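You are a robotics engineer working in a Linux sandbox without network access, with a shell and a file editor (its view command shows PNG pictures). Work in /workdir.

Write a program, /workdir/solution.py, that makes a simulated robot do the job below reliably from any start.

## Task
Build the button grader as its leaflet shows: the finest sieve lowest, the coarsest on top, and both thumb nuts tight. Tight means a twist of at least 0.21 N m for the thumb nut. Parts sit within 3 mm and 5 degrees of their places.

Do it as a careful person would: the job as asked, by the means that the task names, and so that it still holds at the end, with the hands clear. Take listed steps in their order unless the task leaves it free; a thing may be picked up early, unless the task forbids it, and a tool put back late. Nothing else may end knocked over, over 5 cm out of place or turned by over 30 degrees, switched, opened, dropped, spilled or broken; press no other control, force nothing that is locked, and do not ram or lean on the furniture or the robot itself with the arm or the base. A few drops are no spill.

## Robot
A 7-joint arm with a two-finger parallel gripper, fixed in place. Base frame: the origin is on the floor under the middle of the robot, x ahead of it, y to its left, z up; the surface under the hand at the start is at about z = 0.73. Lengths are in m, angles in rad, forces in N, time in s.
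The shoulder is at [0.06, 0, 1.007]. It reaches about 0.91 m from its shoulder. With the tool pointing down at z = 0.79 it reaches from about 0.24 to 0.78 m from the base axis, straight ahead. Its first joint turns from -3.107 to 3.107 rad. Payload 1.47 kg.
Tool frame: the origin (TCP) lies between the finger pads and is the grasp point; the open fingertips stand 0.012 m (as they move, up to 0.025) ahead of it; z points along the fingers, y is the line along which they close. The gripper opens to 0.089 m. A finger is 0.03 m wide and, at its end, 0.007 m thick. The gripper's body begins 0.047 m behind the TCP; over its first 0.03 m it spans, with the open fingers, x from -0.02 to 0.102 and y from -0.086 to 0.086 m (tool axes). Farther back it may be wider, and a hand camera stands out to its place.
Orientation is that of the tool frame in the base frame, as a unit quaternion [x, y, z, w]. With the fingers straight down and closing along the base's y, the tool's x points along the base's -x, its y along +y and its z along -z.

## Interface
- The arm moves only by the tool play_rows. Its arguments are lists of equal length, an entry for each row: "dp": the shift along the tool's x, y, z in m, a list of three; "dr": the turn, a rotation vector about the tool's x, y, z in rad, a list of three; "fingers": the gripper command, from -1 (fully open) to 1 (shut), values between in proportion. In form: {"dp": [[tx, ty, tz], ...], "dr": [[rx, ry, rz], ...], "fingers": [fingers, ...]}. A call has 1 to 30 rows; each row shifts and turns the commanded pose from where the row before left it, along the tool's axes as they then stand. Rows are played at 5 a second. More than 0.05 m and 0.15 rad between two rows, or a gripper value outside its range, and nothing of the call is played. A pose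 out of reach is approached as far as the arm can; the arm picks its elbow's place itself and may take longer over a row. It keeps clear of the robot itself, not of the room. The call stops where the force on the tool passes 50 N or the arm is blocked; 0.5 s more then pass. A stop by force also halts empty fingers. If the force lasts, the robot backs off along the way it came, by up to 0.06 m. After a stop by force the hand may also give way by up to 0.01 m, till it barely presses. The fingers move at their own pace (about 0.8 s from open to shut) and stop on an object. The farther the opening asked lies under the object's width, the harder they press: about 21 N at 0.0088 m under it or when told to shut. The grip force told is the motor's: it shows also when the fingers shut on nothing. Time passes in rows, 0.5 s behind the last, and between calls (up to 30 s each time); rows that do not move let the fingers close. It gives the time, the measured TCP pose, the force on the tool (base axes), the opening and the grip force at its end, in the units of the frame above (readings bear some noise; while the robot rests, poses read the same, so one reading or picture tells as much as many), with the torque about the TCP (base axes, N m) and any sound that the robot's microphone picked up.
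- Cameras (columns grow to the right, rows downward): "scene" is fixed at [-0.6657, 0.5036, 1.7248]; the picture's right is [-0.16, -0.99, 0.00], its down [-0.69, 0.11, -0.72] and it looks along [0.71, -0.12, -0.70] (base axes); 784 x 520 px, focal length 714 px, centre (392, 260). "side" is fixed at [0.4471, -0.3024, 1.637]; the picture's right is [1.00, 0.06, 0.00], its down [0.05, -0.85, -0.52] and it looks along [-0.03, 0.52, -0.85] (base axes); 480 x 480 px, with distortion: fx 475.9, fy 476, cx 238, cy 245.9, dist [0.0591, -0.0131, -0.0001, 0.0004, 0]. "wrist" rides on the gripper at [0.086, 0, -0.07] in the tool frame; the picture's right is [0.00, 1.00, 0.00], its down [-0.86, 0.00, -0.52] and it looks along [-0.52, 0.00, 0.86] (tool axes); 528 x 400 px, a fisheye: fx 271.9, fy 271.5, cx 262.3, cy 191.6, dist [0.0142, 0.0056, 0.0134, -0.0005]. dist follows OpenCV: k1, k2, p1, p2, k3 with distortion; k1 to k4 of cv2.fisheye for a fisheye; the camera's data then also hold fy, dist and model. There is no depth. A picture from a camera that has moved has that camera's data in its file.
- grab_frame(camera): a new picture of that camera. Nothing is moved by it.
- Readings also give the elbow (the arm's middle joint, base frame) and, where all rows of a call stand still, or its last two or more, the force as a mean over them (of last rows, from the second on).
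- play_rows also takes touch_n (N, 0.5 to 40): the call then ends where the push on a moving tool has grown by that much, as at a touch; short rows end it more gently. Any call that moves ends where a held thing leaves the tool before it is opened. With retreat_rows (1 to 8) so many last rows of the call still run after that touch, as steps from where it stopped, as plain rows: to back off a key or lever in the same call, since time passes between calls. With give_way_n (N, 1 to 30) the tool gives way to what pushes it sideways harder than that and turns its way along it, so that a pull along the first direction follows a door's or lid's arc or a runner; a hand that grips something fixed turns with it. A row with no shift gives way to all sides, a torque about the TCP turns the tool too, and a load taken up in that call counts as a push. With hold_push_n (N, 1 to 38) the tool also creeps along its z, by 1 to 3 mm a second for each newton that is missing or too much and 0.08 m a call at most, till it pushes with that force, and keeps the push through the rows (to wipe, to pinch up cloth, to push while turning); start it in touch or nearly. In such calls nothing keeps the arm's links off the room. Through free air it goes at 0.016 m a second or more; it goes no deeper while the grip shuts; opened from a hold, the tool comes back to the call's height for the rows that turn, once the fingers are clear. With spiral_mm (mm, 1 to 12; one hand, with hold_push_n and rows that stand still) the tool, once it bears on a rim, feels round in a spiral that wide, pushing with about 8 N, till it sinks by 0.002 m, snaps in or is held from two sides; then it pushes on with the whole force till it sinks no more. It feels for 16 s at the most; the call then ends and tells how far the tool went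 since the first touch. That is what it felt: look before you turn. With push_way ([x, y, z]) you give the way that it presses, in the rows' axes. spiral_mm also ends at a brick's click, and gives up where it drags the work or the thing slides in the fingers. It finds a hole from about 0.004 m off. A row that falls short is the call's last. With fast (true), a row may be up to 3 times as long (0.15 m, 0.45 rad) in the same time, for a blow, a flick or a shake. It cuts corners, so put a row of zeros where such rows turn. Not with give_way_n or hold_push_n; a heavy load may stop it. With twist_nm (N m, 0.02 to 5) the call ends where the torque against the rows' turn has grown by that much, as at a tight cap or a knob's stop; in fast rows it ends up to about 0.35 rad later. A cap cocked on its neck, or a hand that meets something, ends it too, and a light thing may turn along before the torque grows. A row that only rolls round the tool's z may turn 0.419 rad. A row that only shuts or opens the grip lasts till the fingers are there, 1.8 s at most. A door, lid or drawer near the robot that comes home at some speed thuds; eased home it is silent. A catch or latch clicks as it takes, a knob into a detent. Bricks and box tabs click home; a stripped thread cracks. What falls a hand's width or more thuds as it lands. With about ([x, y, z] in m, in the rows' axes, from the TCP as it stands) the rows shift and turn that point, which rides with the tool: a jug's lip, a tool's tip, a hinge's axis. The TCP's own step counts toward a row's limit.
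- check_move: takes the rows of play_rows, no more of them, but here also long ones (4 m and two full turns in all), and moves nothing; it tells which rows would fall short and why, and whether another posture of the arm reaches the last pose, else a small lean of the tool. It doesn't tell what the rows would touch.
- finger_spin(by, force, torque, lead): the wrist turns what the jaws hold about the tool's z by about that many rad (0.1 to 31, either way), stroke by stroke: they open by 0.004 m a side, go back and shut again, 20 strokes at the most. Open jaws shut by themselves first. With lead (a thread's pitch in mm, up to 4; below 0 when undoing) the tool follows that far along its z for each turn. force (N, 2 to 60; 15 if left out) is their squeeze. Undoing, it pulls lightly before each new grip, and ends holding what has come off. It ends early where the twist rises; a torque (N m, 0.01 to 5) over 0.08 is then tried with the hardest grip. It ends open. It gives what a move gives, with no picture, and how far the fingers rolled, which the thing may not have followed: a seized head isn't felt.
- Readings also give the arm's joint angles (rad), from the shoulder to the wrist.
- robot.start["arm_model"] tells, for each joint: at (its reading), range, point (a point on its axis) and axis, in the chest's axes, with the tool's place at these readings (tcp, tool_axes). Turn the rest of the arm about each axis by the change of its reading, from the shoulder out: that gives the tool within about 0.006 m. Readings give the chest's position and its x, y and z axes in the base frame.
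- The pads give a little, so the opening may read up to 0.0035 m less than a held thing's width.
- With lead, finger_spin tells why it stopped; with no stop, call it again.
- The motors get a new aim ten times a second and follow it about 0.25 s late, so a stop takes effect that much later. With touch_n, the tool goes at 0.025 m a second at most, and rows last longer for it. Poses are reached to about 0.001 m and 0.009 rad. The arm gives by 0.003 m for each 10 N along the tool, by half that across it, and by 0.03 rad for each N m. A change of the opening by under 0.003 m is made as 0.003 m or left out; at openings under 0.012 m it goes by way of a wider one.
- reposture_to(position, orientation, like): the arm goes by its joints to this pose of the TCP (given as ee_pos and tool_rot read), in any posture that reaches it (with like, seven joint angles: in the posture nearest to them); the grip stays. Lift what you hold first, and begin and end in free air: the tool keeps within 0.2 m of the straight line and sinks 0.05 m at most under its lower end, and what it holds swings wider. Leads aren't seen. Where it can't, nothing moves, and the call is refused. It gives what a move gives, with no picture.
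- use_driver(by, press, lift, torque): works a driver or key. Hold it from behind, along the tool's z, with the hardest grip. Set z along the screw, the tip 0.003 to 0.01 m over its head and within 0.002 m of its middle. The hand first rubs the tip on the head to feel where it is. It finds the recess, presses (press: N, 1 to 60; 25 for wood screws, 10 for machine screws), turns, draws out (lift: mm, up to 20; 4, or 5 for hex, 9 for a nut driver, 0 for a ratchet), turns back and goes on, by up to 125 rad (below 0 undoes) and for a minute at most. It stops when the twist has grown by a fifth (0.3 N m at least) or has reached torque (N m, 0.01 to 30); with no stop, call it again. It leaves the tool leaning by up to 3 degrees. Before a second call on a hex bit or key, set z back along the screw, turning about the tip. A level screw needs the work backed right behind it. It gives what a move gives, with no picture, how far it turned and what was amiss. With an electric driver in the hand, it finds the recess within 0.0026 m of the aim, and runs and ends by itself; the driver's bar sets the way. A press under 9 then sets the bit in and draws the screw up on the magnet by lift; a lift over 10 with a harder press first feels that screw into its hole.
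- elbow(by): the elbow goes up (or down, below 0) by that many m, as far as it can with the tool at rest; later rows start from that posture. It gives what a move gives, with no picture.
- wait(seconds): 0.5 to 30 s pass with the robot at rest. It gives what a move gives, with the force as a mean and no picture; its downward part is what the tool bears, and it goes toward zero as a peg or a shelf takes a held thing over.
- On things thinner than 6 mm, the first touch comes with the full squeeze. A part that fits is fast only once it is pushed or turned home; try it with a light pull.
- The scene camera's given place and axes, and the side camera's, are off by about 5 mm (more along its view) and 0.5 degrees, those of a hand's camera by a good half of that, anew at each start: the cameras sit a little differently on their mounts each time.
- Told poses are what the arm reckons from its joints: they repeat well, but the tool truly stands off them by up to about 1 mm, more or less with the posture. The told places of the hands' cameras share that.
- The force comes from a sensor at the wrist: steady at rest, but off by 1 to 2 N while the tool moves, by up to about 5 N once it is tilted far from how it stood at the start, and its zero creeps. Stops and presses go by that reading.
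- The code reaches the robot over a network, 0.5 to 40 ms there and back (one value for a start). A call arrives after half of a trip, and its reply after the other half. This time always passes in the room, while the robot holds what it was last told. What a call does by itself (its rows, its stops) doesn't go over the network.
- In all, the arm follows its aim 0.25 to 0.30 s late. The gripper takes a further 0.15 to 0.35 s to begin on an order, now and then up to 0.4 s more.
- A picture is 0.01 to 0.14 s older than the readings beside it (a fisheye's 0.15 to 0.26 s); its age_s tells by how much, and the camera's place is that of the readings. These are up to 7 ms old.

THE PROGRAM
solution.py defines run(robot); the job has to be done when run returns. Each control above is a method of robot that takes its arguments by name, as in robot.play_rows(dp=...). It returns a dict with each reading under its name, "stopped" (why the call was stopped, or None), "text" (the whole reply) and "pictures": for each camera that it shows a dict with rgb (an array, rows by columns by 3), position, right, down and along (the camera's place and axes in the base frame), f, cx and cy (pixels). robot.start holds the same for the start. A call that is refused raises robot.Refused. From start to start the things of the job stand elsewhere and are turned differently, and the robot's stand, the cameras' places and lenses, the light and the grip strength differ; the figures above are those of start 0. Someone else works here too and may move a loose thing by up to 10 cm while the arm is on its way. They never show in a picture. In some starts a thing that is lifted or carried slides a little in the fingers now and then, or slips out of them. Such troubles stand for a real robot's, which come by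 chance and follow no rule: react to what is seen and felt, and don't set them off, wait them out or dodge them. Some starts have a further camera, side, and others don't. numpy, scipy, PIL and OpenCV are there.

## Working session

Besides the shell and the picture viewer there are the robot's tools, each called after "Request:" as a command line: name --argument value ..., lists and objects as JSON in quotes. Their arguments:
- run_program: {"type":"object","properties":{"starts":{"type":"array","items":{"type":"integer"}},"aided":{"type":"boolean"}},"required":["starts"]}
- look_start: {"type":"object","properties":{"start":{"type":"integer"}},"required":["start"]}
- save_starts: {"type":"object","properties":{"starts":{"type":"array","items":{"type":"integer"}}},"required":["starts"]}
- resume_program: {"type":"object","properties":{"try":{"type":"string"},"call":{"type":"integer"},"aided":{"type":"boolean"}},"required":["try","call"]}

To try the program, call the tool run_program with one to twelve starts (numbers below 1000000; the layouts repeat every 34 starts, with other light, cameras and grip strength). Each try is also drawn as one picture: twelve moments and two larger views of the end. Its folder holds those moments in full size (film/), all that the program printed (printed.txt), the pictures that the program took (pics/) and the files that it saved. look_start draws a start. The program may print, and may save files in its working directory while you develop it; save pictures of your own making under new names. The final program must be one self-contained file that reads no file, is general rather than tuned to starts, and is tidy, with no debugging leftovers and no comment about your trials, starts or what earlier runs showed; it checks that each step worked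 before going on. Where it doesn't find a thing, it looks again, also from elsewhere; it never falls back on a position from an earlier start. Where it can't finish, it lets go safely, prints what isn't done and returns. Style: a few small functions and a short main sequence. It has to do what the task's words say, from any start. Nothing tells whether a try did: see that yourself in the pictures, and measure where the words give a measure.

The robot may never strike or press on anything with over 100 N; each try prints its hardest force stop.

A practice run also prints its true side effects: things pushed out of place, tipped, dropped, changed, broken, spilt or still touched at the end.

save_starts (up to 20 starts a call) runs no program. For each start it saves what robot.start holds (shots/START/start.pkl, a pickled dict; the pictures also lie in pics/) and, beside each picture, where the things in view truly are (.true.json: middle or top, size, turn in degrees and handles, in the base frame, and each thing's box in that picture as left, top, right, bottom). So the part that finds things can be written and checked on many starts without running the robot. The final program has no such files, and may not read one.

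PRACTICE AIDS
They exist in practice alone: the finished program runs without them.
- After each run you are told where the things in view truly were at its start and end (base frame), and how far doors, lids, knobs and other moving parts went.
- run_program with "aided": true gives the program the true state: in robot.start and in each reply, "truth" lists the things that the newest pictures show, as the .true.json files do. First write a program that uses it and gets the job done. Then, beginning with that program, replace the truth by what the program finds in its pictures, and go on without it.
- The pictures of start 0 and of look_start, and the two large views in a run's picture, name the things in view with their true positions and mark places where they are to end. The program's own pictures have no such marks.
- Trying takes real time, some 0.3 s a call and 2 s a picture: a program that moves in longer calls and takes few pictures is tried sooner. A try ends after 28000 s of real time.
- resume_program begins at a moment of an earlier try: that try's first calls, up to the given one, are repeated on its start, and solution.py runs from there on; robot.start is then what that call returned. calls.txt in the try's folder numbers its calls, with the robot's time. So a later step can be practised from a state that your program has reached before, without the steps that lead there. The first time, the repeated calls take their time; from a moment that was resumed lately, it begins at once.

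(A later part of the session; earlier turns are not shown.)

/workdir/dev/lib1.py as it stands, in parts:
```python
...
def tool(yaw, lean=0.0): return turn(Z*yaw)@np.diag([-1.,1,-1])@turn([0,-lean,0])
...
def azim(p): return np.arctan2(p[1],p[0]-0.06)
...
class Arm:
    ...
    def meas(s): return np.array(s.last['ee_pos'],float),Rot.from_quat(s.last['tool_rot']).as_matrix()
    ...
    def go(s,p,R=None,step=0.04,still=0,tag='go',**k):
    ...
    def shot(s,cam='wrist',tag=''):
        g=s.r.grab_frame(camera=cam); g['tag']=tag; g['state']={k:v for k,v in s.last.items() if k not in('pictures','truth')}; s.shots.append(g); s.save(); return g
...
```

```bash
cd /workdir; R=$(ls -d runs/* | tail -1); grep -E "^(SCAN|spi|twist|TRUE (gra|thu))" $R/printed.txt | sed -E 's/the force on the tool changed.*/TOUCH/; s/.mean force.: \[[^]]*\]//; s/err \[[^]]*\]//' | cut -c1-200
```

```text
SCAN catch pan 1 off 0.8 0.4 -> z 2.8 xy 0.4 0.4 F [-0.1, -0.5, 0.0] 0.0055
SCAN catch pan 1.5 off 1.9 0.1 -> z 2.8 xy 1.3 0.1 F [0.1, -0.4, 0.6] 0.0055
SCAN catch pan 2 off 2.2 0.1 -> z 2.6 xy 1.8 -0.1 F [0.0, 0.4, 0.4] 0.0055
SCAN catch pan 2.5 off 2.9 -0.2 -> z 2.7 xy 2.1 -0.1 F [-0.2, 0.3, 0.5] 0.0055
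SCAN catch pan 3.5 off 3.9 0.2 -> z 3.6 xy 2.4 0.1 F [-1.2, 1.3, -0.7] 0.0053
SCAN catch pan 1 off 1.2 -0.5 -> z 2.8 xy 1.3 -0.3 F [0.3, -0.1, 0.7] 0.0055
SCAN catch pan 1.5 off 0.4 -3.0 -> z 6.6 xy 0.8 -1.3 F [2.3, 1.3, 0.1] 0.0055
SCAN catch pan 2 off -0.4 -3.1 -> z 6.6 xy 0.3 -1.7 F [1.8, 1.5, 0.1] 0.0055
SCAN catch pan 2.5 off -0.2 -4.0 -> z 8.9 xy -0.4 -3.3 F [-0.2, 0.0, 0.2] 0.0055
SCAN catch pan 3.5 off -0.1 -3.5 -> z 8.7 xy 0.1 -3.6 F [0.4, -0.2, 0.7] 0.0055
TRUE grader base [([0.389, 0.389, 0.846], -45.0, 0)]
SCAN blue sieve 1 off 1.1 0.3 -> z 11.1 xy 1.0 1.0 F [0.0, 0.4, -0.4] 0.0055
SCAN blue sieve 1.5 off 1.3 -0.3 -> z 11.7 xy 1.3 0.4 F [0.2, 0.4, -0.5] 0.0055
SCAN blue sieve 2 off 1.2 -0.9 -> z 11.6 xy 1.5 -0.9 F [0.2, 0.9, -0.6] 0.0053
SCAN blue sieve 2.5 off 2.8 -0.4 -> z 11.1 xy 2.3 0.4 F [0.1, 0.1, 0.0] 0.0053
SCAN blue sieve 3.5 off 4.1 -0.8 -> z 11.8 xy 3.9 -0.2 F [0.2, 0.3, -0.1] 0.0053
SCAN blue sieve 1 off 0.3 -1.3 -> z 5.6 xy 0.3 -1.0 F [0.5, 0.5, -0.1] 0.0055
SCAN blue sieve 1.5 off 0.1 -1.4 -> z 5.8 xy -0.2 -1.2 F [0.1, 1.0, 0.1] 0.0055
SCAN blue sieve 2 off -0.1 -2.0 -> z 5.6 xy -0.6 -1.8 F [0.8, 1.3, 0.3] 0.0055
SCAN blue sieve 2.5 off 0.6 -3.3 -> z 12.2 xy 0.4 -3.0 F [-0.5, 0.6, -0.3] 0.0055
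SCAN blue sieve 3.5 off 0.3 -3.1 -> z 12.5 xy -0.0 -3.8 F [0.4, 0.5, 0.2] 0.0055
TRUE grader base [([0.389, 0.389, 0.846], -45.0, 0)]
SCAN cover 1 off 0.8 0.2 -> z 0.0 xy 1.0 0.1 F [-0.1, 0.2, -0.4] 0.0312
SCAN cover 1.5 off 1.1 0.5 -> z -0.3 xy 1.3 0.5 F [0.0, 0.6, -0.8] 0.0312
SCAN cover 2 off 2.1 0.8 -> z -0.5 xy 1.8 0.3 F [0.2, 0.4, -0.8] 0.0312
SCAN cover 2.5 off 2.1 0.4 -> z -0.3 xy 2.8 0.6 F [0.2, 0.6, -0.5] 0.0312
SCAN cover 3.5 off 2.8 0.8 -> z -0.3 xy 3.5 0.4 F [0.5, 0.5, -0.3] 0.0312
SCAN cover 1 off 0.1 -0.6 -> z -0.8 xy 0.1 -0.8 F [0.2, 0.3, 0.1] 0.0312
SCAN cover 1.5 off 0.2 -0.6 -> z -1.1 xy -0.1 -0.7 F [0.2, 0.6, -0.4] 0.0312
SCAN cover 2 off 0.3 -1.1 -> z -1.0 xy 0.3 -1.7 F [0.1, 0.3, -0.3] 0.0312
SCAN cover 2.5 off 0.3 -2.1 -> z -1.1 xy 0.4 -1.9 F [0.2, 0.5, -0.1] 0.0312
SCAN cover 3.5 off -0.3 -2.5 -> z -1.6 xy -0.1 -3.0 F [0.3, 0.4, -0.4] 0.0312
TRUE grader base [([0.389, 0.389, 0.846], -45.0, 0)]
SCAN bar 1 off 0.3 0.7 -> z 13.0 xy 0.6 0.8 F [-0.1, 0.7, -1.3] 0.026
SCAN bar 1.5 off 1.5 -0.1 -> z 3.5 xy 1.1 -0.0 F [-0.4, 1.2, -1.3] 0.026
SCAN bar 2 off 3.0 0.4 -> z 13.3 xy 3.2 0.6 F [0.0, 0.4, 0.6] 0.026
SCAN bar 2.5 off 2.4 -0.6 -> z 13.3 xy 2.1 0.1 F [0.5, 0.2, 0.4] 0.026
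SCAN bar 3.5 off 3.0 -0.6 -> z 13.4 xy 3.4 -0.8 F [0.1, 0.4, 0.1] 0.026
SCAN bar 1 off 0.7 -0.8 -> z -1.1 xy -0.1 -0.9 F [0.3, 0.9, -1.6] 0.026
SCAN bar 1.5 off 0.1 -1.3 -> z -0.8 xy 0.5 -1.1 F [0.2, 0.7, -1.2] 0.026
SCAN bar 2 off 0.3 -1.4 -> z -1.0 xy 0.2 -1.1 F [2.2, 2.1, -1.0] 0.026
SCAN bar 2.5 off 0.3 -2.0 -> z 8.9 xy 0.8 -1.3 F [1.1, 1.1, -1.6] 0.026
SCAN bar 3.5 off -0.1 -4.2 -> z 13.2 xy -0.2 -3.5 F [0.3, 0.6, 0.8] 0.026
TRUE grader base [([0.389, 0.389, 0.846], -45.0, 0)]
SCAN spacer collar 1 off 1.4 -0.5 -> z 0.1 xy 1.0 -0.5 F [0.2, 0.4, 0.3] 0.0213
SCAN spacer collar 1.5 off 2.2 -0.6 -> z -0.8 xy 1.0 -0.1 F [0.3, 1.2, -0.3] 0.0213
SCAN spacer collar 2 off 1.9 -0.3 -> z 3.0 xy 1.2 0.1 F [0.0, 0.9, -0.1] 0.0213
SCAN spacer collar 2.5 off 3.6 -0.8 -> z 5.2 xy 3.6 -0.8 F [0.8, 0.2, 1.0] 0.0213
SCAN spacer collar 3.5 off 2.9 -0.0 -> z 4.0 xy 2.2 0.2 F [-0.2, 0.8, 0.3] 0.0213
SCAN spacer collar 1 off 1.1 -1.6 -> z 0.2 xy 1.0 -0.4 F [1.1, 1.2, -0.2] 0.0213
SCAN spacer collar 1.5 off 1.3 -1.3 -> z 1.0 xy 0.8 -0.4 F [1.2, 2.7, 0.9] 0.0213
SCAN spacer collar 2 off 1.2 -1.3 -> z 2.0 xy 0.9 -0.6 F [2.6, 3.1, -1.2] 0.0213
SCAN spacer collar 2.5 off -0.2 -3.7 -> z 5.0 xy 0.1 -3.3 F [0.4, 0.1, 0.7] 0.0213
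SCAN spacer collar 3.5 off 0.3 -3.9 -> z 5.0 xy 0.5 -3.2 F [0.5, 0.0, 0.5] 0.0213
TRUE grader base [([0.389, 0.389, 0.846], -45.0, 0)]
TRUE thumb nut [([0.44, 0.338, 0.971], -105.0, 0), ([0.58, -0.05, 0.74], 28.0, 0)]
SCAN thumb nut 1 off 0.4 0.6 -> z 4.3 xy 0.6 0.9 F [0.6, -0.3, 0.3] 0.03
SCAN thumb nut 1.5 off 0.8 -0.0 -> z 9.0 xy 0.7 -0.1 F [-0.6, -0.5, 0.1] 0.03
SCAN thumb nut 2 off 2.0 -0.5 -> z 8.8 xy 1.4 -0.5 F [-0.6, -0.3, -0.1] 0.03
SCAN thumb nut 2.5 off 2.9 0.5 -> z 9.9 xy 2.9 0.6 F [0.1, -0.4, 0.6] 0.03
SCAN thumb nut 3.5 off 3.4 -0.4 -> z 9.8 xy 3.6 -0.4 F [0.2, -0.4, 0.9] 0.03
SCAN thumb nut 1 off 0.9 -0.8 -> z 4.6 xy 1.1 -0.7 F [0.7, -0.2, 0.7] 0.03
SCAN thumb nut 1.5 off -0.2 -1.8 -> z 10.0 xy -0.5 -1.1 F [0.3, -0.4, 0.7] 0.03
SCAN thumb nut 2 off -0.2 -2.4 -> z 10.2 xy -0.2 -1.8 F [0.2, -0.5, 0.8] 0.03
SCAN thumb nut 2.5 off 0.7 -3.1 -> z 4.5 xy 1.6 -3.3 F [3.1, 0.0, 0.5] 0.03
SCAN thumb nut 3.5 off -1.9 -3.0 -> z 10.3 xy -1.9 -3.0 F [-0.4, -0.2, 0.8] 0.03
TRUE grader base [([0.388, 0.386, 0.846], -47.0, 0)]
spin [0.4413 0.3356 0.9791]  [ -0.1  -0.1 -20.1] F [0.4, -0.1, 0.1] M [0.05, 0.05, 0.02] w 0.0 14.8 t 502.2 the grip shut on nothing {, 'heard': 'thud', 'fingers rolled': 2.793, 'strokes': 2}
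TRUE thumb nut [([0.472, 0.498, 0.74], 80.0, 0), ([0.58, -0.05, 0.74], 28.0, 0)]
twist [0.4413 0.3356 0.9791]  [ 0.   0.  -0.2] F [0.7, 0.0, 0.0] M [0.03, 0.07, 0.02] w 0.0 14.8 t 504.6  {}
twist [0.4413 0.3356 0.9791]  [-0.1 -0.1 -0. ] F [0.8, 0.0, 0.1] M [0.03, 0.1, 0.02] w 0.0 14.8 t 505.8  {}
twist [0.4413 0.3357 0.9791]  [ 0.   0.  -0.1] F [0.8, -0.1, 0.0] M [0.03, 0.1, 0.02] w 0.0 14.6 t 506.9  {}
twist [0.4413 0.3357 0.9791]  [ 0.  0. -0.] F [0.8, -0.4, -0.1] M [0.07, 0.1, 0.03] w 0.0 15.1 t 508.0  {}
twist [0.4413 0.3357 0.9791]  [ 0.   0.  -0.1] F [0.8, -0.2, 0.4] M [0.05, 0.1, 0.02] w 0.0 15.1 t 509.2  {}
twist [0.4413 0.3357 0.9791]  [0.  0.  0.1] F [0.6, 0.2, 0.4] M [0.0, 0.07, 0.02] w 0.0 14.9 t 510.3  {}
twist [0.4413 0.3357 0.9791]  [ 0.   0.  -0.2] F [0.6, 0.2, 0.1] M [-0.01, 0.07, 0.02] w 0.0 14.5 t 511.4  {}
twist [0.4413 0.3357 0.9791]  [-0.   0.1 -0. ] F [0.7, 0.4, 0.1] M [-0.04, 0.07, 0.03] w 0.0 15.0 t 512.6  {}
twist [0.4413 0.3357 0.9791]  [-0.   0.1 -0.1] F [0.7, 0.1, 0.2] M [0.0, 0.07, 0.02] w 0.0 14.9 t 513.7  {}
twist [0.4413 0.3357 0.9791]  [-0.   0.1  0. ] F [0.6, -0.2, 0.4] M [0.05, 0.08, 0.04] w 0.0 15.0 t 514.9  {}
TRUE thumb nut [([0.472, 0.498, 0.74], 80.0, 0), ([0.58, -0.05, 0.74], 28.0, 0)]
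TRUE grader base [([0.388, 0.386, 0.846], -47.0, 0)]
TRUE thumb nut [([0.472, 0.498, 0.74], 80.0, 0), ([0.58, -0.05, 0.74], 28.0, 0)]
TRUE thumb nut [([0.472, 0.498, 0.74], 80.0, 0), ([0.44, 0.228, 0.749], 30.0, 0)]
spin [0.3367 0.4413 0.9772]  [-0.   0.1  0. ] F [0.5, 0.1, 0.2] M [0.0, 0.06, 0.03] w 0.0 16.9 t 540.4 the jaws are shut, and hold nothing {, 'fingers rolled': 0.0, 'strokes': 0}
TRUE thumb nut [([0.472, 0.498, 0.74], 80.0, 0), ([0.44, 0.228, 0.749], 30.0, 0)]
twist [0.3367 0.4413 0.9772]  [ 0.  -0.   0.1] F [0.5, 0.4, 0.1] M [-0.03, 0.05, 0.03] w 0.0 17.3 t 542.8  {}
twist [0.3367 0.4413 0.9772]  [ 0.  -0.  -0.1] F [0.2, 0.4, -0.2] M [-0.03, 0.01, 0.03] w 0.0 16.8 t 543.9  {}
twist [0.3366 0.4413 0.9772]  [ 0.  -0.   0.1] F [0.5, 0.4, -0.1] M [-0.03, 0.06, 0.02] w 0.0 17.4 t 545.0  {}
twist [0.3366 0.4413 0.9772]  [ 0.  -0.  -0.1] F [0.4, 0.2, -0.1] M [-0.01, 0.04, 0.02] w 0.0 17.2 t 546.2  {}
twist [0.3366 0.4413 0.9772]  [ 0.  -0.   0.1] F [0.7, -0.2, 0.1] M [0.06, 0.08, 0.03] w 0.0 16.6 t 547.3  {}
twist [0.3366 0.4413 0.9772]  [ 0. -0. -0.] F [0.7, -0.1, 0.0] M [0.04, 0.07, 0.03] w 0.0 17.4 t 548.4  {}
twist [0.3366 0.4413 0.9772]  [ 0.  -0.   0.2] F [0.1, 0.3, -0.2] M [-0.02, -0.01, 0.03] w 0.0 16.7 t 549.6  {}
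twist [0.3366 0.4413 0.9772]  [ 0. -0. -0.] F [0.5, 0.3, 0.3] M [-0.03, 0.06, 0.02] w 0.0 16.6 t 550.7  {}
twist [0.3366 0.4413 0.9772]  [ 0.  -0.  -0.2] F [0.3, 0.0, 0.1] M [0.02, 0.02, 0.02] w 0.0 16.8 t 551.9  {}
twist [0.3366 0.4413 0.9772]  [ 0. -0. -0.] F [0.2, -0.1, 0.3] M [0.04, 0.02, 0.03] w 0.0 17.1 t 553.0  {}
TRUE thumb nut [([0.472, 0.498, 0.74], 80.0, 0), ([0.44, 0.228, 0.749], 30.0, 0)]
TRUE grader base [([0.388, 0.386, 0.846], -47.0, 0)]
TRUE thumb nut [([0.472, 0.498, 0.74], 80.0, 0), ([0.44, 0.228, 0.749], 30.0, 0)]
```

```bash
cd /workdir; grep -n -B2 "left the tool" runs/008_start0/printed.txt | cut -c1-230; cat dev/lib1.py > solution.py; cat >> solution.py <<'E'
def run(robot):
    A=Arm(robot); A.log=lambda t:None
    def e(p): return ((A.meas()[0]-p)*1000).round(1).tolist()
    p=np.array([0.40,0.22,0.99]); A.go(p,tool(d2r(-135)),still=2); print(e(p),A.last['joint angles'])
    print('still',[ (A.go(A.p,still=3),e(p))[1] for i in range(4)])
    print('x .2',[ (A.go(A.p+[0.0002,0,0]),e(p))[1] for i in range(10)])
    print('x -.2',[ (A.go(A.p-[0.0002,0,0]),e(p))[1] for i in range(10)])
    print('y .2',[ (A.go(A.p+[0,0.0002,0]),e(p))[1] for i in range(8)])
    A.go(p,still=1)
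    print('z 1',[ (A.go(A.p-[0,0,0.001]),e(A.p))[1] for i in range(14)])
    print('z 3 touch',[ (A.go(A.p-[0,0,0.003],touch_n=3,step=0.001),e(A.p))[1] for i in range(10)])
    for i in range(4):
        A.go(p+[0,0,0.02]); A.go(p); q=p.copy(); out=[e(p)]
        for k in range(4):
            A.go(A.p-0.7*(A.meas()[0]-p)); out.append(e(p))
        print('trim',out)
    for i in range(3):
        A.go(p+[0,0,0.02]); A.go(p); print('rep',e(p),A.last['joint angles'])
    for g in range(2):
        print(robot.grab_frame(camera='wrist')['pictures']['wrist']['position'],A.last['ee_pos'])
        A.last=robot.wait(seconds=1)
E
```

```text
170-go [0.2418 0.5018 0.7768] err [-0.4 -1.4  0.8] [-0.   0.3 -0.1] F [0.2, 0.5, 0.2] M [-0.05, 0.01, 0.02] w 0.0248 0.1 t 212.3  
171-grip [0.2419 0.5019 0.7768] err [-0.3 -1.3  0.8] [-0.   0.3  0. ] F [0.3, 0.6, 0.0] M [-0.06, 0.03, 0.03] w 0.0055 19.7 t 214.1  {'mean force': [0.26, 0.36, 0.21]}
172:go [0.2415 0.5016 0.8302] err [-0.7 -1.6  0.2] [-0.   0.3  0. ] F [-0.1, 0.4, 0.1] M [-0.02, -0.03, 0.02] w 0.0 17.5 t 215.6 stopped in row 4: the held thing left the tool; the commanded pose is now the measured one {'mean for
--
465-go [ 0.58   -0.0499  0.8305] err [0.  0.1 0.5] [-0.1 -0.1 -0.1] F [0.4, 0.4, -1.0] M [-0.02, 0.03, 0.04] w 0.0293 20.6 t 530.1  {'mean force': [0.05, 0.41, -0.47]}
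466-go [ 0.5799 -0.0501  1.0106] err [-0.1 -0.1  0.6] [-0.2 -0.1 -0.1] F [0.7, 0.1, -0.3] M [0.0, 0.08, 0.03] w 0.0293 20.7 t 531.9  
467:go [0.417  0.2791 1.0109] err [  80.4 -162.1    0.9] [-0.3 -0.2 -0. ] F [0.6, 0.3, 0.4] M [0.0, 0.05, 0.03] w 0.0 17.6 t 534.3 stopped in row 10: the held thing left the tool; the commanded pose is now the measured one {'heard
```

Request:
run_program --starts '[0]'

```text
start 0: the program ran to its end; ended at 80 s after 92 calls; force stops 0; side effects: none; picture: runs/009_start0/film.png
truly, at the start (base frame, m): catch pan middle [0.709, 0.206, 0.753], turned 129.0 degrees; blue sieve middle [0.112, 0.385, 0.753], turned -42.0 degrees; green sieve middle [0.537, 0.276, 0.753], turned -45.0 degrees; yellow sieve middle [0.18, 0.633, 0.753], turned -45.0 degrees; orange sieve middle [0.375, 0.15, 0.753], turned -41.0 degrees; red sieve middle [0.276, 0.537, 0.753], turned -45.0 degrees; sieve cover middle [0.025, 0.532, 0.753], turned 173.0 degrees; clamp bar middle [0.279, 0.279, 0.758], turned -45.0 degrees; spacer collar middle [0.526, 0.11, 0.747], turned -31.0 degrees; spacer collar middle [0.577, 0.187, 0.747], turned -44.0 degrees; thumb nut middle [0.629, 0.112, 0.749], turned -105.0 degrees; thumb nut middle [0.58, -0.05, 0.74], turned 28.0 degrees; grader base middle [0.389, 0.389, 0.846], turned -45.0 degrees; grader board middle [0.354, 0.354, 0.74], turned -45.0 degrees; button grader leaflet middle [0.61, 0.544, 0.863], turned -34.0 degrees
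truly, at the end (base frame, m): catch pan middle [0.709, 0.206, 0.753], turned 129.0 degrees; blue sieve middle [0.112, 0.385, 0.753], turned -42.0 degrees; green sieve middle [0.537, 0.276, 0.753], turned -45.0 degrees; yellow sieve middle [0.18, 0.633, 0.753], turned -45.0 degrees; orange sieve middle [0.375, 0.15, 0.753], turned -41.0 degrees; red sieve middle [0.276, 0.537, 0.753], turned -45.0 degrees; sieve cover middle [0.025, 0.532, 0.753], turned 173.0 degrees; clamp bar middle [0.279, 0.279, 0.758], turned -45.0 degrees; spacer collar middle [0.526, 0.11, 0.747], turned -31.0 degrees; spacer collar middle [0.577, 0.187, 0.747], turned -44.0 degrees; thumb nut middle [0.629, 0.112, 0.749], turned -105.0 degrees; thumb nut middle [0.58, -0.05, 0.74], turned 28.0 degrees; grader base middle [0.389, 0.389, 0.846], turned -45.0 degrees; grader board middle [0.354, 0.354, 0.74], turned -45.0 degrees; button grader leaflet middle [0.61, 0.544, 0.863], turned -34.0 degrees
[0.0, 0.5, 0.3] [0.44, -0.23, 0.124, 2.215, 0.033, 1.159, -0.243]
still [[0.0, 0.5, 0.3], [0.0, 0.5, 0.3], [0.0, 0.5, 0.3], [0.0, 0.5, 0.3]]
x .2 [[0.0, 0.5, 0.3], [0.0, 0.5, 0.3], [0.0, 0.5, 0.3], [1.3, 0.1, 0.5], [1.2, 0.1, 0.5], [1.2, 0.1, 0.5], [1.1, 0.1, 0.5], [1.2, 0.1, 0.5], [1.2, 0.1, 0.5], [1.2, 0.1, 0.5]]
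x -.2 [[1.2, 0.1, 0.5], [1.2, 0.1, 0.5], [1.2, 0.1, 0.5], [1.2, 0.1, 0.5], [1.2, 0.2, 0.5], [1.2, 0.1, 0.5], [1.2, 0.1, 0.5], [0.1, 0.2, 0.5], [0.2, 0.2, 0.4], [0.2, 0.2, 0.4]]
y .2 [[0.2, 0.2, 0.4], [0.2, 0.2, 0.4], [0.2, 0.2, 0.4], [0.2, 0.2, 0.4], [0.2, 1.4, 0.4], [0.2, 1.3, 0.4], [0.2, 1.3, 0.4], [0.2, 1.3, 0.4]]
z 1 [[0.0, 0.2, 0.1], [-0.3, 0.2, 0.2], [0.0, 0.2, 0.2], [0.0, 0.2, 1.2], [-0.1, 0.4, 1.1], [-0.3, 0.2, 1.1], [0.0, -0.1, 1.1], [-0.2, 0.2, 0.9], [-0.1, -0.1, 0.8], [-0.4, 0.1, 0.5], [-0.1, 0.1, 0.5], [-0.4, 0.2, 0.4], [-0.4, 0.1, 0.1], [-0.5, -0.1, 0.2]]
z 3 touch [[0.1, -0.2, 0.2], [0.3, 0.1, 0.5], [0.4, 0.1, 0.4], [0.5, 0.1, 0.0], [0.5, 0.1, -0.4], [0.2, 0.0, -0.2], [0.3, 0.1, -0.5], [0.5, -0.1, -0.6], [0.5, -0.1, -0.9], [0.4, -0.2, -0.9]]
trim [[0.2, -0.1, -0.6], [0.0, -0.2, -0.6], [0.3, -0.1, 0.4], [0.2, -0.1, 0.3], [0.2, -0.1, 0.2]]
trim [[0.0, -0.2, -0.5], [0.0, -0.2, -0.4], [0.0, -0.2, -0.4], [0.0, -0.2, -0.4], [0.1, 0.7, 0.9]]
trim [[-0.2, -0.4, -0.6], [-0.1, -0.4, -0.6], [0.2, 0.7, 0.6], [0.2, -0.7, -0.2], [0.4, 0.6, -0.3]]
trim [[0.0, -0.3, -1.0], [-0.2, 0.0, -0.5], [0.2, -0.3, 0.6], [0.0, -0.3, -0.4], [0.1, -0.3, 0.8]]
rep [0.2, -0.4, -0.2] [0.428, -0.23, 0.134, 2.215, 0.035, 1.157, -0.246]
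rep [0.6, 0.1, -0.2] [0.426, -0.229, 0.134, 2.215, 0.035, 1.157, -0.246]
rep [0.0, -0.6, -1.1] [0.424, -0.23, 0.136, 2.217, 0.035, 1.155, -0.246]
[0.461  0.2808 1.0585] [0.4, 0.2194, 0.9889]
[0.4609 0.2809 1.059 ] [0.4001, 0.2194, 0.9893]
```

```bash
cd /workdir; R=$(ls -d runs/* | tail -1); head -6 $R/printed.txt
```

```text
[0.0, 0.5, 0.3] [0.44, -0.23, 0.124, 2.215, 0.033, 1.159, -0.243]
still [[0.0, 0.5, 0.3], [0.0, 0.5, 0.3], [0.0, 0.5, 0.3], [0.0, 0.5, 0.3]]
x .2 [[0.0, 0.5, 0.3], [0.0, 0.5, 0.3], [0.0, 0.5, 0.3], [1.3, 0.1, 0.5], [1.2, 0.1, 0.5], [1.2, 0.1, 0.5], [1.1, 0.1, 0.5], [1.2, 0.1, 0.5], [1.2, 0.1, 0.5], [1.2, 0.1, 0.5]]
x -.2 [[1.2, 0.1, 0.5], [1.2, 0.1, 0.5], [1.2, 0.1, 0.5], [1.2, 0.1, 0.5], [1.2, 0.2, 0.5], [1.2, 0.1, 0.5], [1.2, 0.1, 0.5], [0.1, 0.2, 0.5], [0.2, 0.2, 0.4], [0.2, 0.2, 0.4]]
y .2 [[0.2, 0.2, 0.4], [0.2, 0.2, 0.4], [0.2, 0.2, 0.4], [0.2, 0.2, 0.4], [0.2, 1.4, 0.4], [0.2, 1.3, 0.4], [0.2, 1.3, 0.4], [0.2, 1.3, 0.4]]
z 1 [[0.0, 0.2, 0.1], [-0.3, 0.2, 0.2], [0.0, 0.2, 0.2], [0.0, 0.2, 1.2], [-0.1, 0.4, 1.1], [-0.3, 0.2, 1.1], [0.0, -0.1, 1.1], [-0.2, 0.2, 0.9], [-0.1, -0.1, 0.8], [-0.4, 0.1, 0.5], [-0.1, 0.1, 0.5], [-0.4, 0.2, 0.4], [-0.4, 0.1, 0.1], [-0.5, -0.1, 0.2]]
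```

```bash
cd /workdir; cat dev/lib1.py > solution.py; cat >> solution.py <<'E'
def run(robot):
    A=Arm(robot); A.log=lambda t:None
    T=robot.start['truth']+robot.grab_frame(camera='scene')['truth']; T=list({(x['name'],tuple(x['centre'])):x for x in T}.values())
    bar=[x for x in T if x['name']=='clamp bar'][0]; a=d2r(bar['yaw']); ex=np.array([np.cos(a),np.sin(a),0]); ey=np.cross(Z,ex)
    B=np.array(bar['centre'])*[1,1,0]+0.155*ey
    def cam(c,yaw,lean=0,tag=''):
        R=tool(yaw,lean); A.go(c-R@np.array([0.086,0,-0.07]),R,still=2); A.shot(tag=tag)
    A.go(A.p*[1,1,0]+Z*1.08)
    c=A.p*[1,1,0]; c=c/np.linalg.norm(c)*0.5
    cam(c+Z*1.2,azim(c)+np.pi,d2r(-25),'first')
    for rel,lean in [(100,-10),(50,0),(0,-20),(-50,0),(-100,-10)]:
        R=tool(azim(B)+np.pi+d2r(rel),d2r(lean)); cam(B+Z*0.83-R@np.array([-0.517,0,0.856])*0.3,azim(B)+np.pi+d2r(rel),d2r(lean),'cal')
    for x in (-0.25,0,0.3):
        cam(B+ex*x+ey*0.0+Z*1.13,a-np.pi/2,d2r(-20),'over')
    A.shot('scene','hand'); A.shot('side','hand')
    for x in T:
        if x['name'] in('thumb nut','spacer collar','catch pan'):
            c=np.array(x['centre']); yaw=azim(c)+np.pi; u=np.array([np.cos(yaw),np.sin(yaw),0]); v=np.cross(Z,u); h=0.19 if x['name']=='catch pan' else 0.15
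            A.go(A.p*[1,1,0]+Z*max(A.p[2],0.86))
            if A.p[2]>1: A.go((c+u*0.09)*[1,1,0]+Z*1.0,tool(yaw))
            cam(c+Z*h+u*0.01+v*0.03,yaw,0,x['name']); cam(c+Z*h-u*0.06-v*0.03,yaw,0,x['name'])
E
```

```text
(no output)
```

Request:
run_program --starts '[22,26,23,24,10,13]' --aided true

```text
start 22: the program ran to its end; ended at 55 s after 48 calls; force stops 0; side effects: none; picture: runs/010_start22/film.png
truly, at the start (base frame, m): catch pan middle [0.695, 0.25, 0.752], turned 61.0 degrees; blue sieve middle [0.135, 0.409, 0.753], turned -34.0 degrees; green sieve middle [0.537, 0.276, 0.753], turned -45.0 degrees; yellow sieve middle [0.18, 0.633, 0.753], turned -45.0 degrees; orange sieve middle [0.39, 0.168, 0.753], turned -139.0 degrees; red sieve middle [0.276, 0.537, 0.753], turned -45.0 degrees; sieve cover middle [0.028, 0.525, 0.753], turned 104.0 degrees; clamp bar middle [0.279, 0.279, 0.758], turned -45.0 degrees; spacer collar middle [0.598, 0.008, 0.747], turned 89.0 degrees; spacer collar middle [0.491, 0.08, 0.747], turned 9.0 degrees; thumb nut middle [0.676, 0.057, 0.744], turned -132.0 degrees; thumb nut middle [0.542, 0.142, 0.749], turned 152.0 degrees; grader base middle [0.389, 0.389, 0.846], turned -45.0 degrees; grader board middle [0.354, 0.354, 0.74], turned -45.0 degrees
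truly, at the end (base frame, m): catch pan middle [0.695, 0.25, 0.752], turned 61.0 degrees; blue sieve middle [0.135, 0.409, 0.753], turned -34.0 degrees; green sieve middle [0.537, 0.276, 0.753], turned -45.0 degrees; yellow sieve middle [0.18, 0.633, 0.753], turned -45.0 degrees; orange sieve middle [0.39, 0.168, 0.753], turned -139.0 degrees; red sieve middle [0.276, 0.537, 0.753], turned -45.0 degrees; sieve cover middle [0.028, 0.525, 0.753], turned 104.0 degrees; clamp bar middle [0.279, 0.279, 0.758], turned -45.0 degrees; spacer collar middle [0.598, 0.008, 0.747], turned 89.0 degrees; spacer collar middle [0.491, 0.08, 0.747], turned 9.0 degrees; thumb nut middle [0.676, 0.057, 0.744], turned -132.0 degrees; thumb nut middle [0.542, 0.142, 0.749], turned 152.0 degrees; grader board middle [0.354, 0.354, 0.74], turned -45.0 degrees; grader base middle [0.389, 0.389, 0.846], turned -45.0 degrees; button grader leaflet middle [0.589, 0.579, 0.863], turned -46.0 degrees

start 26: the program ran to its end; ended at 53 s after 48 calls; force stops 0; side effects: none; picture: runs/010_start26/film.png
truly, at the start (base frame, m): catch pan middle [0.791, 0.059, 0.753], turned 16.0 degrees; blue sieve middle [0.276, 0.301, 0.753], turned -44.0 degrees; green sieve middle [0.643, 0.17, 0.753], turned -45.0 degrees; yellow sieve middle [0.286, 0.527, 0.753], turned -45.0 degrees; orange sieve middle [0.498, 0.035, 0.753], turned -79.0 degrees; red sieve middle [0.382, 0.431, 0.753], turned -45.0 degrees; sieve cover middle [0.154, 0.453, 0.753], turned -143.0 degrees; clamp bar middle [0.385, 0.173, 0.758], turned -45.0 degrees; spacer collar middle [0.759, -0.073, 0.738], turned -16.0 degrees; spacer collar middle [0.672, -0.17, 0.738], turned -161.0 degrees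; thumb nut middle [0.639, -0.037, 0.749], turned -89.0 degrees; thumb nut middle [0.735, -0.13, 0.74], turned 60.0 degrees; grader base middle [0.495, 0.283, 0.846], turned -45.0 degrees; grader board middle [0.46, 0.247, 0.74], turned -45.0 degrees
truly, at the end (base frame, m): catch pan middle [0.791, 0.059, 0.753], turned 16.0 degrees; blue sieve middle [0.276, 0.301, 0.753], turned -44.0 degrees; green sieve middle [0.643, 0.17, 0.753], turned -45.0 degrees; yellow sieve middle [0.286, 0.527, 0.753], turned -45.0 degrees; orange sieve middle [0.498, 0.035, 0.753], turned -79.0 degrees; red sieve middle [0.382, 0.431, 0.753], turned -45.0 degrees; sieve cover middle [0.154, 0.453, 0.753], turned -143.0 degrees; clamp bar middle [0.385, 0.173, 0.758], turned -45.0 degrees; spacer collar middle [0.759, -0.073, 0.738], turned -16.0 degrees; spacer collar middle [0.672, -0.17, 0.738], turned -161.0 degrees; thumb nut middle [0.668, 0.052, 0.749], turned -89.0 degrees; thumb nut middle [0.735, -0.13, 0.74], turned 60.0 degrees; grader board middle [0.46, 0.247, 0.74], turned -45.0 degrees; grader base middle [0.495, 0.283, 0.846], turned -45.0 degrees

start 23: the program ran to its end; ended at 53 s after 48 calls; force stops 0; side effects: none; picture: runs/010_start23/film.png
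truly, at the start (base frame, m): catch pan middle [0.721, 0.204, 0.753], turned -40.0 degrees; blue sieve middle [0.173, 0.506, 0.753], turned -45.0 degrees; green sieve middle [0.537, 0.346, 0.753], turned -45.0 degrees; yellow sieve middle [0.18, 0.704, 0.753], turned -45.0 degrees; orange sieve middle [0.435, 0.244, 0.753], turned -45.0 degrees; red sieve middle [0.276, 0.608, 0.753], turned -45.0 degrees; sieve cover middle [-0.006, 0.567, 0.753], turned 18.0 degrees; clamp bar middle [0.279, 0.35, 0.758], turned -45.0 degrees; spacer collar middle [0.61, 0.161, 0.747], turned 50.0 degrees; spacer collar middle [0.675, 0.36, 0.738], turned -145.0 degrees; thumb nut middle [0.628, 0.089, 0.743], turned -70.0 degrees; thumb nut middle [0.707, 0.312, 0.742], turned 124.0 degrees; grader base middle [0.389, 0.46, 0.846], turned -45.0 degrees; grader board middle [0.354, 0.424, 0.74], turned -45.0 degrees; button grader leaflet middle [0.464, 0.724, 0.863], turned -47.0 degrees
truly, at the end (base frame, m): catch pan middle [0.721, 0.204, 0.753], turned -40.0 degrees; blue sieve middle [0.173, 0.506, 0.753], turned -45.0 degrees; green sieve middle [0.537, 0.346, 0.753], turned -45.0 degrees; yellow sieve middle [0.18, 0.704, 0.753], turned -45.0 degrees; orange sieve middle [0.435, 0.244, 0.753], turned -45.0 degrees; red sieve middle [0.276, 0.608, 0.753], turned -45.0 degrees; sieve cover middle [-0.006, 0.567, 0.753], turned 18.0 degrees; clamp bar middle [0.279, 0.35, 0.758], turned -45.0 degrees; spacer collar middle [0.61, 0.161, 0.747], turned 50.0 degrees; spacer collar middle [0.675, 0.36, 0.738], turned -145.0 degrees; thumb nut middle [0.628, 0.089, 0.743], turned -70.0 degrees; thumb nut middle [0.707, 0.312, 0.742], turned 124.0 degrees; grader base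 middle [0.389, 0.46, 0.846], turned -45.0 degrees; grader board middle [0.354, 0.424, 0.74], turned -45.0 degrees; button grader leaflet middle [0.464, 0.724, 0.863], turned -47.0 degrees

start 24: the program ran to its end; ended at 56 s after 48 calls; force stops 0; side effects: none; picture: runs/010_start24/film.png
truly, at the start (base frame, m): catch pan middle [0.849, 0.159, 0.753], turned 76.0 degrees; blue sieve middle [0.315, 0.435, 0.753], turned -45.0 degrees; green sieve middle [0.679, 0.276, 0.753], turned -45.0 degrees; yellow sieve middle [0.322, 0.633, 0.753], turned -45.0 degrees; orange sieve middle [0.561, 0.174, 0.753], turned -61.0 degrees; red sieve middle [0.417, 0.537, 0.753], turned -45.0 degrees; sieve cover middle [0.195, 0.571, 0.753], turned -47.0 degrees; clamp bar middle [0.421, 0.279, 0.758], turned -45.0 degrees; spacer collar middle [0.635, 0.006, 0.747], turned 115.0 degrees; spacer collar middle [0.779, 0.013, 0.741], turned 49.0 degrees; thumb nut middle [0.739, -0.014, 0.741], turned 148.0 degrees; thumb nut middle [0.795, 0.062, 0.749], turned 141.0 degrees
truly, at the end (base frame, m): catch pan middle [0.849, 0.159, 0.753], turned 76.0 degrees; blue sieve middle [0.315, 0.435, 0.753], turned -45.0 degrees; green sieve middle [0.679, 0.276, 0.753], turned -45.0 degrees; yellow sieve middle [0.322, 0.633, 0.753], turned -45.0 degrees; orange sieve middle [0.561, 0.174, 0.753], turned -61.0 degrees; red sieve middle [0.417, 0.537, 0.753], turned -45.0 degrees; sieve cover middle [0.195, 0.571, 0.753], turned -47.0 degrees; clamp bar middle [0.421, 0.279, 0.758], turned -45.0 degrees; spacer collar middle [0.635, 0.006, 0.747], turned 115.0 degrees; spacer collar middle [0.779, 0.013, 0.741], turned 49.0 degrees; thumb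 nut middle [0.739, -0.014, 0.741], turned 148.0 degrees; thumb nut middle [0.795, 0.062, 0.749], turned 141.0 degrees; grader board middle [0.495, 0.354, 0.74], turned -45.0 degrees; grader base middle [0.53, 0.389, 0.846], turned -45.0 degrees

start 10: the program ran to its end; ended at 55 s after 48 calls; force stops 0; side effects: none; picture: runs/010_start10/film.png
truly, at the start (base frame, m): catch pan middle [0.556, -0.512, 0.753], turned 98.0 degrees; blue sieve middle [0.403, 0.069, 0.753], turned -173.0 degrees; green sieve middle [0.525, -0.285, 0.753], turned -90.0 degrees; yellow sieve middle [0.525, 0.22, 0.753], turned -90.0 degrees; orange sieve middle [0.38, -0.285, 0.753], turned -90.0 degrees; red sieve middle [0.525, 0.085, 0.753], turned -90.0 degrees; sieve cover middle [0.331, 0.271, 0.753], turned 173.0 degrees; clamp bar middle [0.345, -0.1, 0.758], turned -90.0 degrees; spacer collar middle [0.318, -0.528, 0.743], turned -142.0 degrees; spacer collar middle [0.323, -0.361, 0.747], turned 172.0 degrees; thumb nut middle [0.446, -0.371, 0.749], turned -176.0 degrees; thumb nut middle [0.368, -0.508, 0.749], turned -56.0 degrees; grader base middle [0.5, -0.1, 0.846], turned -90.0 degrees
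truly, at the end (base frame, m): catch pan middle [0.556, -0.512, 0.753], turned 98.0 degrees; blue sieve middle [0.403, 0.069, 0.753], turned -173.0 degrees; green sieve middle [0.525, -0.285, 0.753], turned -90.0 degrees; yellow sieve middle [0.525, 0.22, 0.753], turned -90.0 degrees; orange sieve middle [0.38, -0.285, 0.753], turned -90.0 degrees; red sieve middle [0.525, 0.085, 0.753], turned -90.0 degrees; sieve cover middle [0.331, 0.271, 0.753], turned 173.0 degrees; clamp bar middle [0.345, -0.1, 0.758], turned -90.0 degrees; spacer collar middle [0.274, -0.562, 0.738], turned -105.0 degrees; spacer collar middle [0.323, -0.361, 0.747], turned 172.0 degrees; thumb nut middle [0.446, -0.371, 0.749], turned -176.0 degrees; thumb nut middle [0.368, -0.508, 0.749], turned -56.0 degrees; grader board middle [0.45, -0.1, 0.74], turned -90.0 degrees; grader base middle [0.5, -0.1, 0.846], turned -90.0 degrees

start 13: the program ran to its end; ended at 55 s after 48 calls; force stops 0; side effects: none; picture: runs/010_start13/film.png
truly, at the start (base frame, m): catch pan middle [0.154, -0.69, 0.753], turned -137.0 degrees; blue sieve middle [0.364, -0.173, 0.753], turned -135.0 degrees; green sieve middle [0.205, -0.537, 0.753], turned -135.0 degrees; yellow sieve middle [0.526, -0.12, 0.753], turned 35.0 degrees; orange sieve middle [0.102, -0.435, 0.753], turned -135.0 degrees; red sieve middle [0.467, -0.276, 0.753], turned -135.0 degrees; sieve cover middle [0.41, -0.031, 0.753], turned -110.0 degrees; clamp bar middle [0.209, -0.279, 0.758], turned -135.0 degrees; spacer collar middle [0.015, -0.663, 0.747], turned 81.0 degrees; spacer collar middle [-0.003, -0.56, 0.747], turned 135.0 degrees; thumb nut middle [-0.026, -0.455, 0.749], turned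 -65.0 degrees; thumb nut middle [-0.074, -0.528, 0.749], turned -85.0 degrees; grader base middle [0.318, -0.389, 0.846], turned -135.0 degrees; grader board middle [0.283, -0.354, 0.74], turned -135.0 degrees
truly, at the end (base frame, m): catch pan middle [0.154, -0.69, 0.753], turned -137.0 degrees; blue sieve middle [0.364, -0.173, 0.753], turned -135.0 degrees; green sieve middle [0.205, -0.537, 0.753], turned -135.0 degrees; yellow sieve middle [0.526, -0.12, 0.753], turned 35.0 degrees; orange sieve middle [0.102, -0.435, 0.753], turned -135.0 degrees; red sieve middle [0.467, -0.276, 0.753], turned -135.0 degrees; sieve cover middle [0.41, -0.031, 0.753], turned -110.0 degrees; clamp bar middle [0.209, -0.279, 0.758], turned -135.0 degrees; spacer collar middle [0.015, -0.663, 0.747], turned 81.0 degrees; spacer collar middle [-0.003, -0.56, 0.747], turned 135.0 degrees; thumb nut middle [-0.026, -0.455, 0.749], turned -65.0 degrees; thumb nut middle [-0.074, -0.528, 0.749], turned -85.0 degrees; grader board middle [0.283, -0.354, 0.74], turned -135.0 degrees; grader base middle [0.318, -0.389, 0.846], turned -135.0 degrees
```

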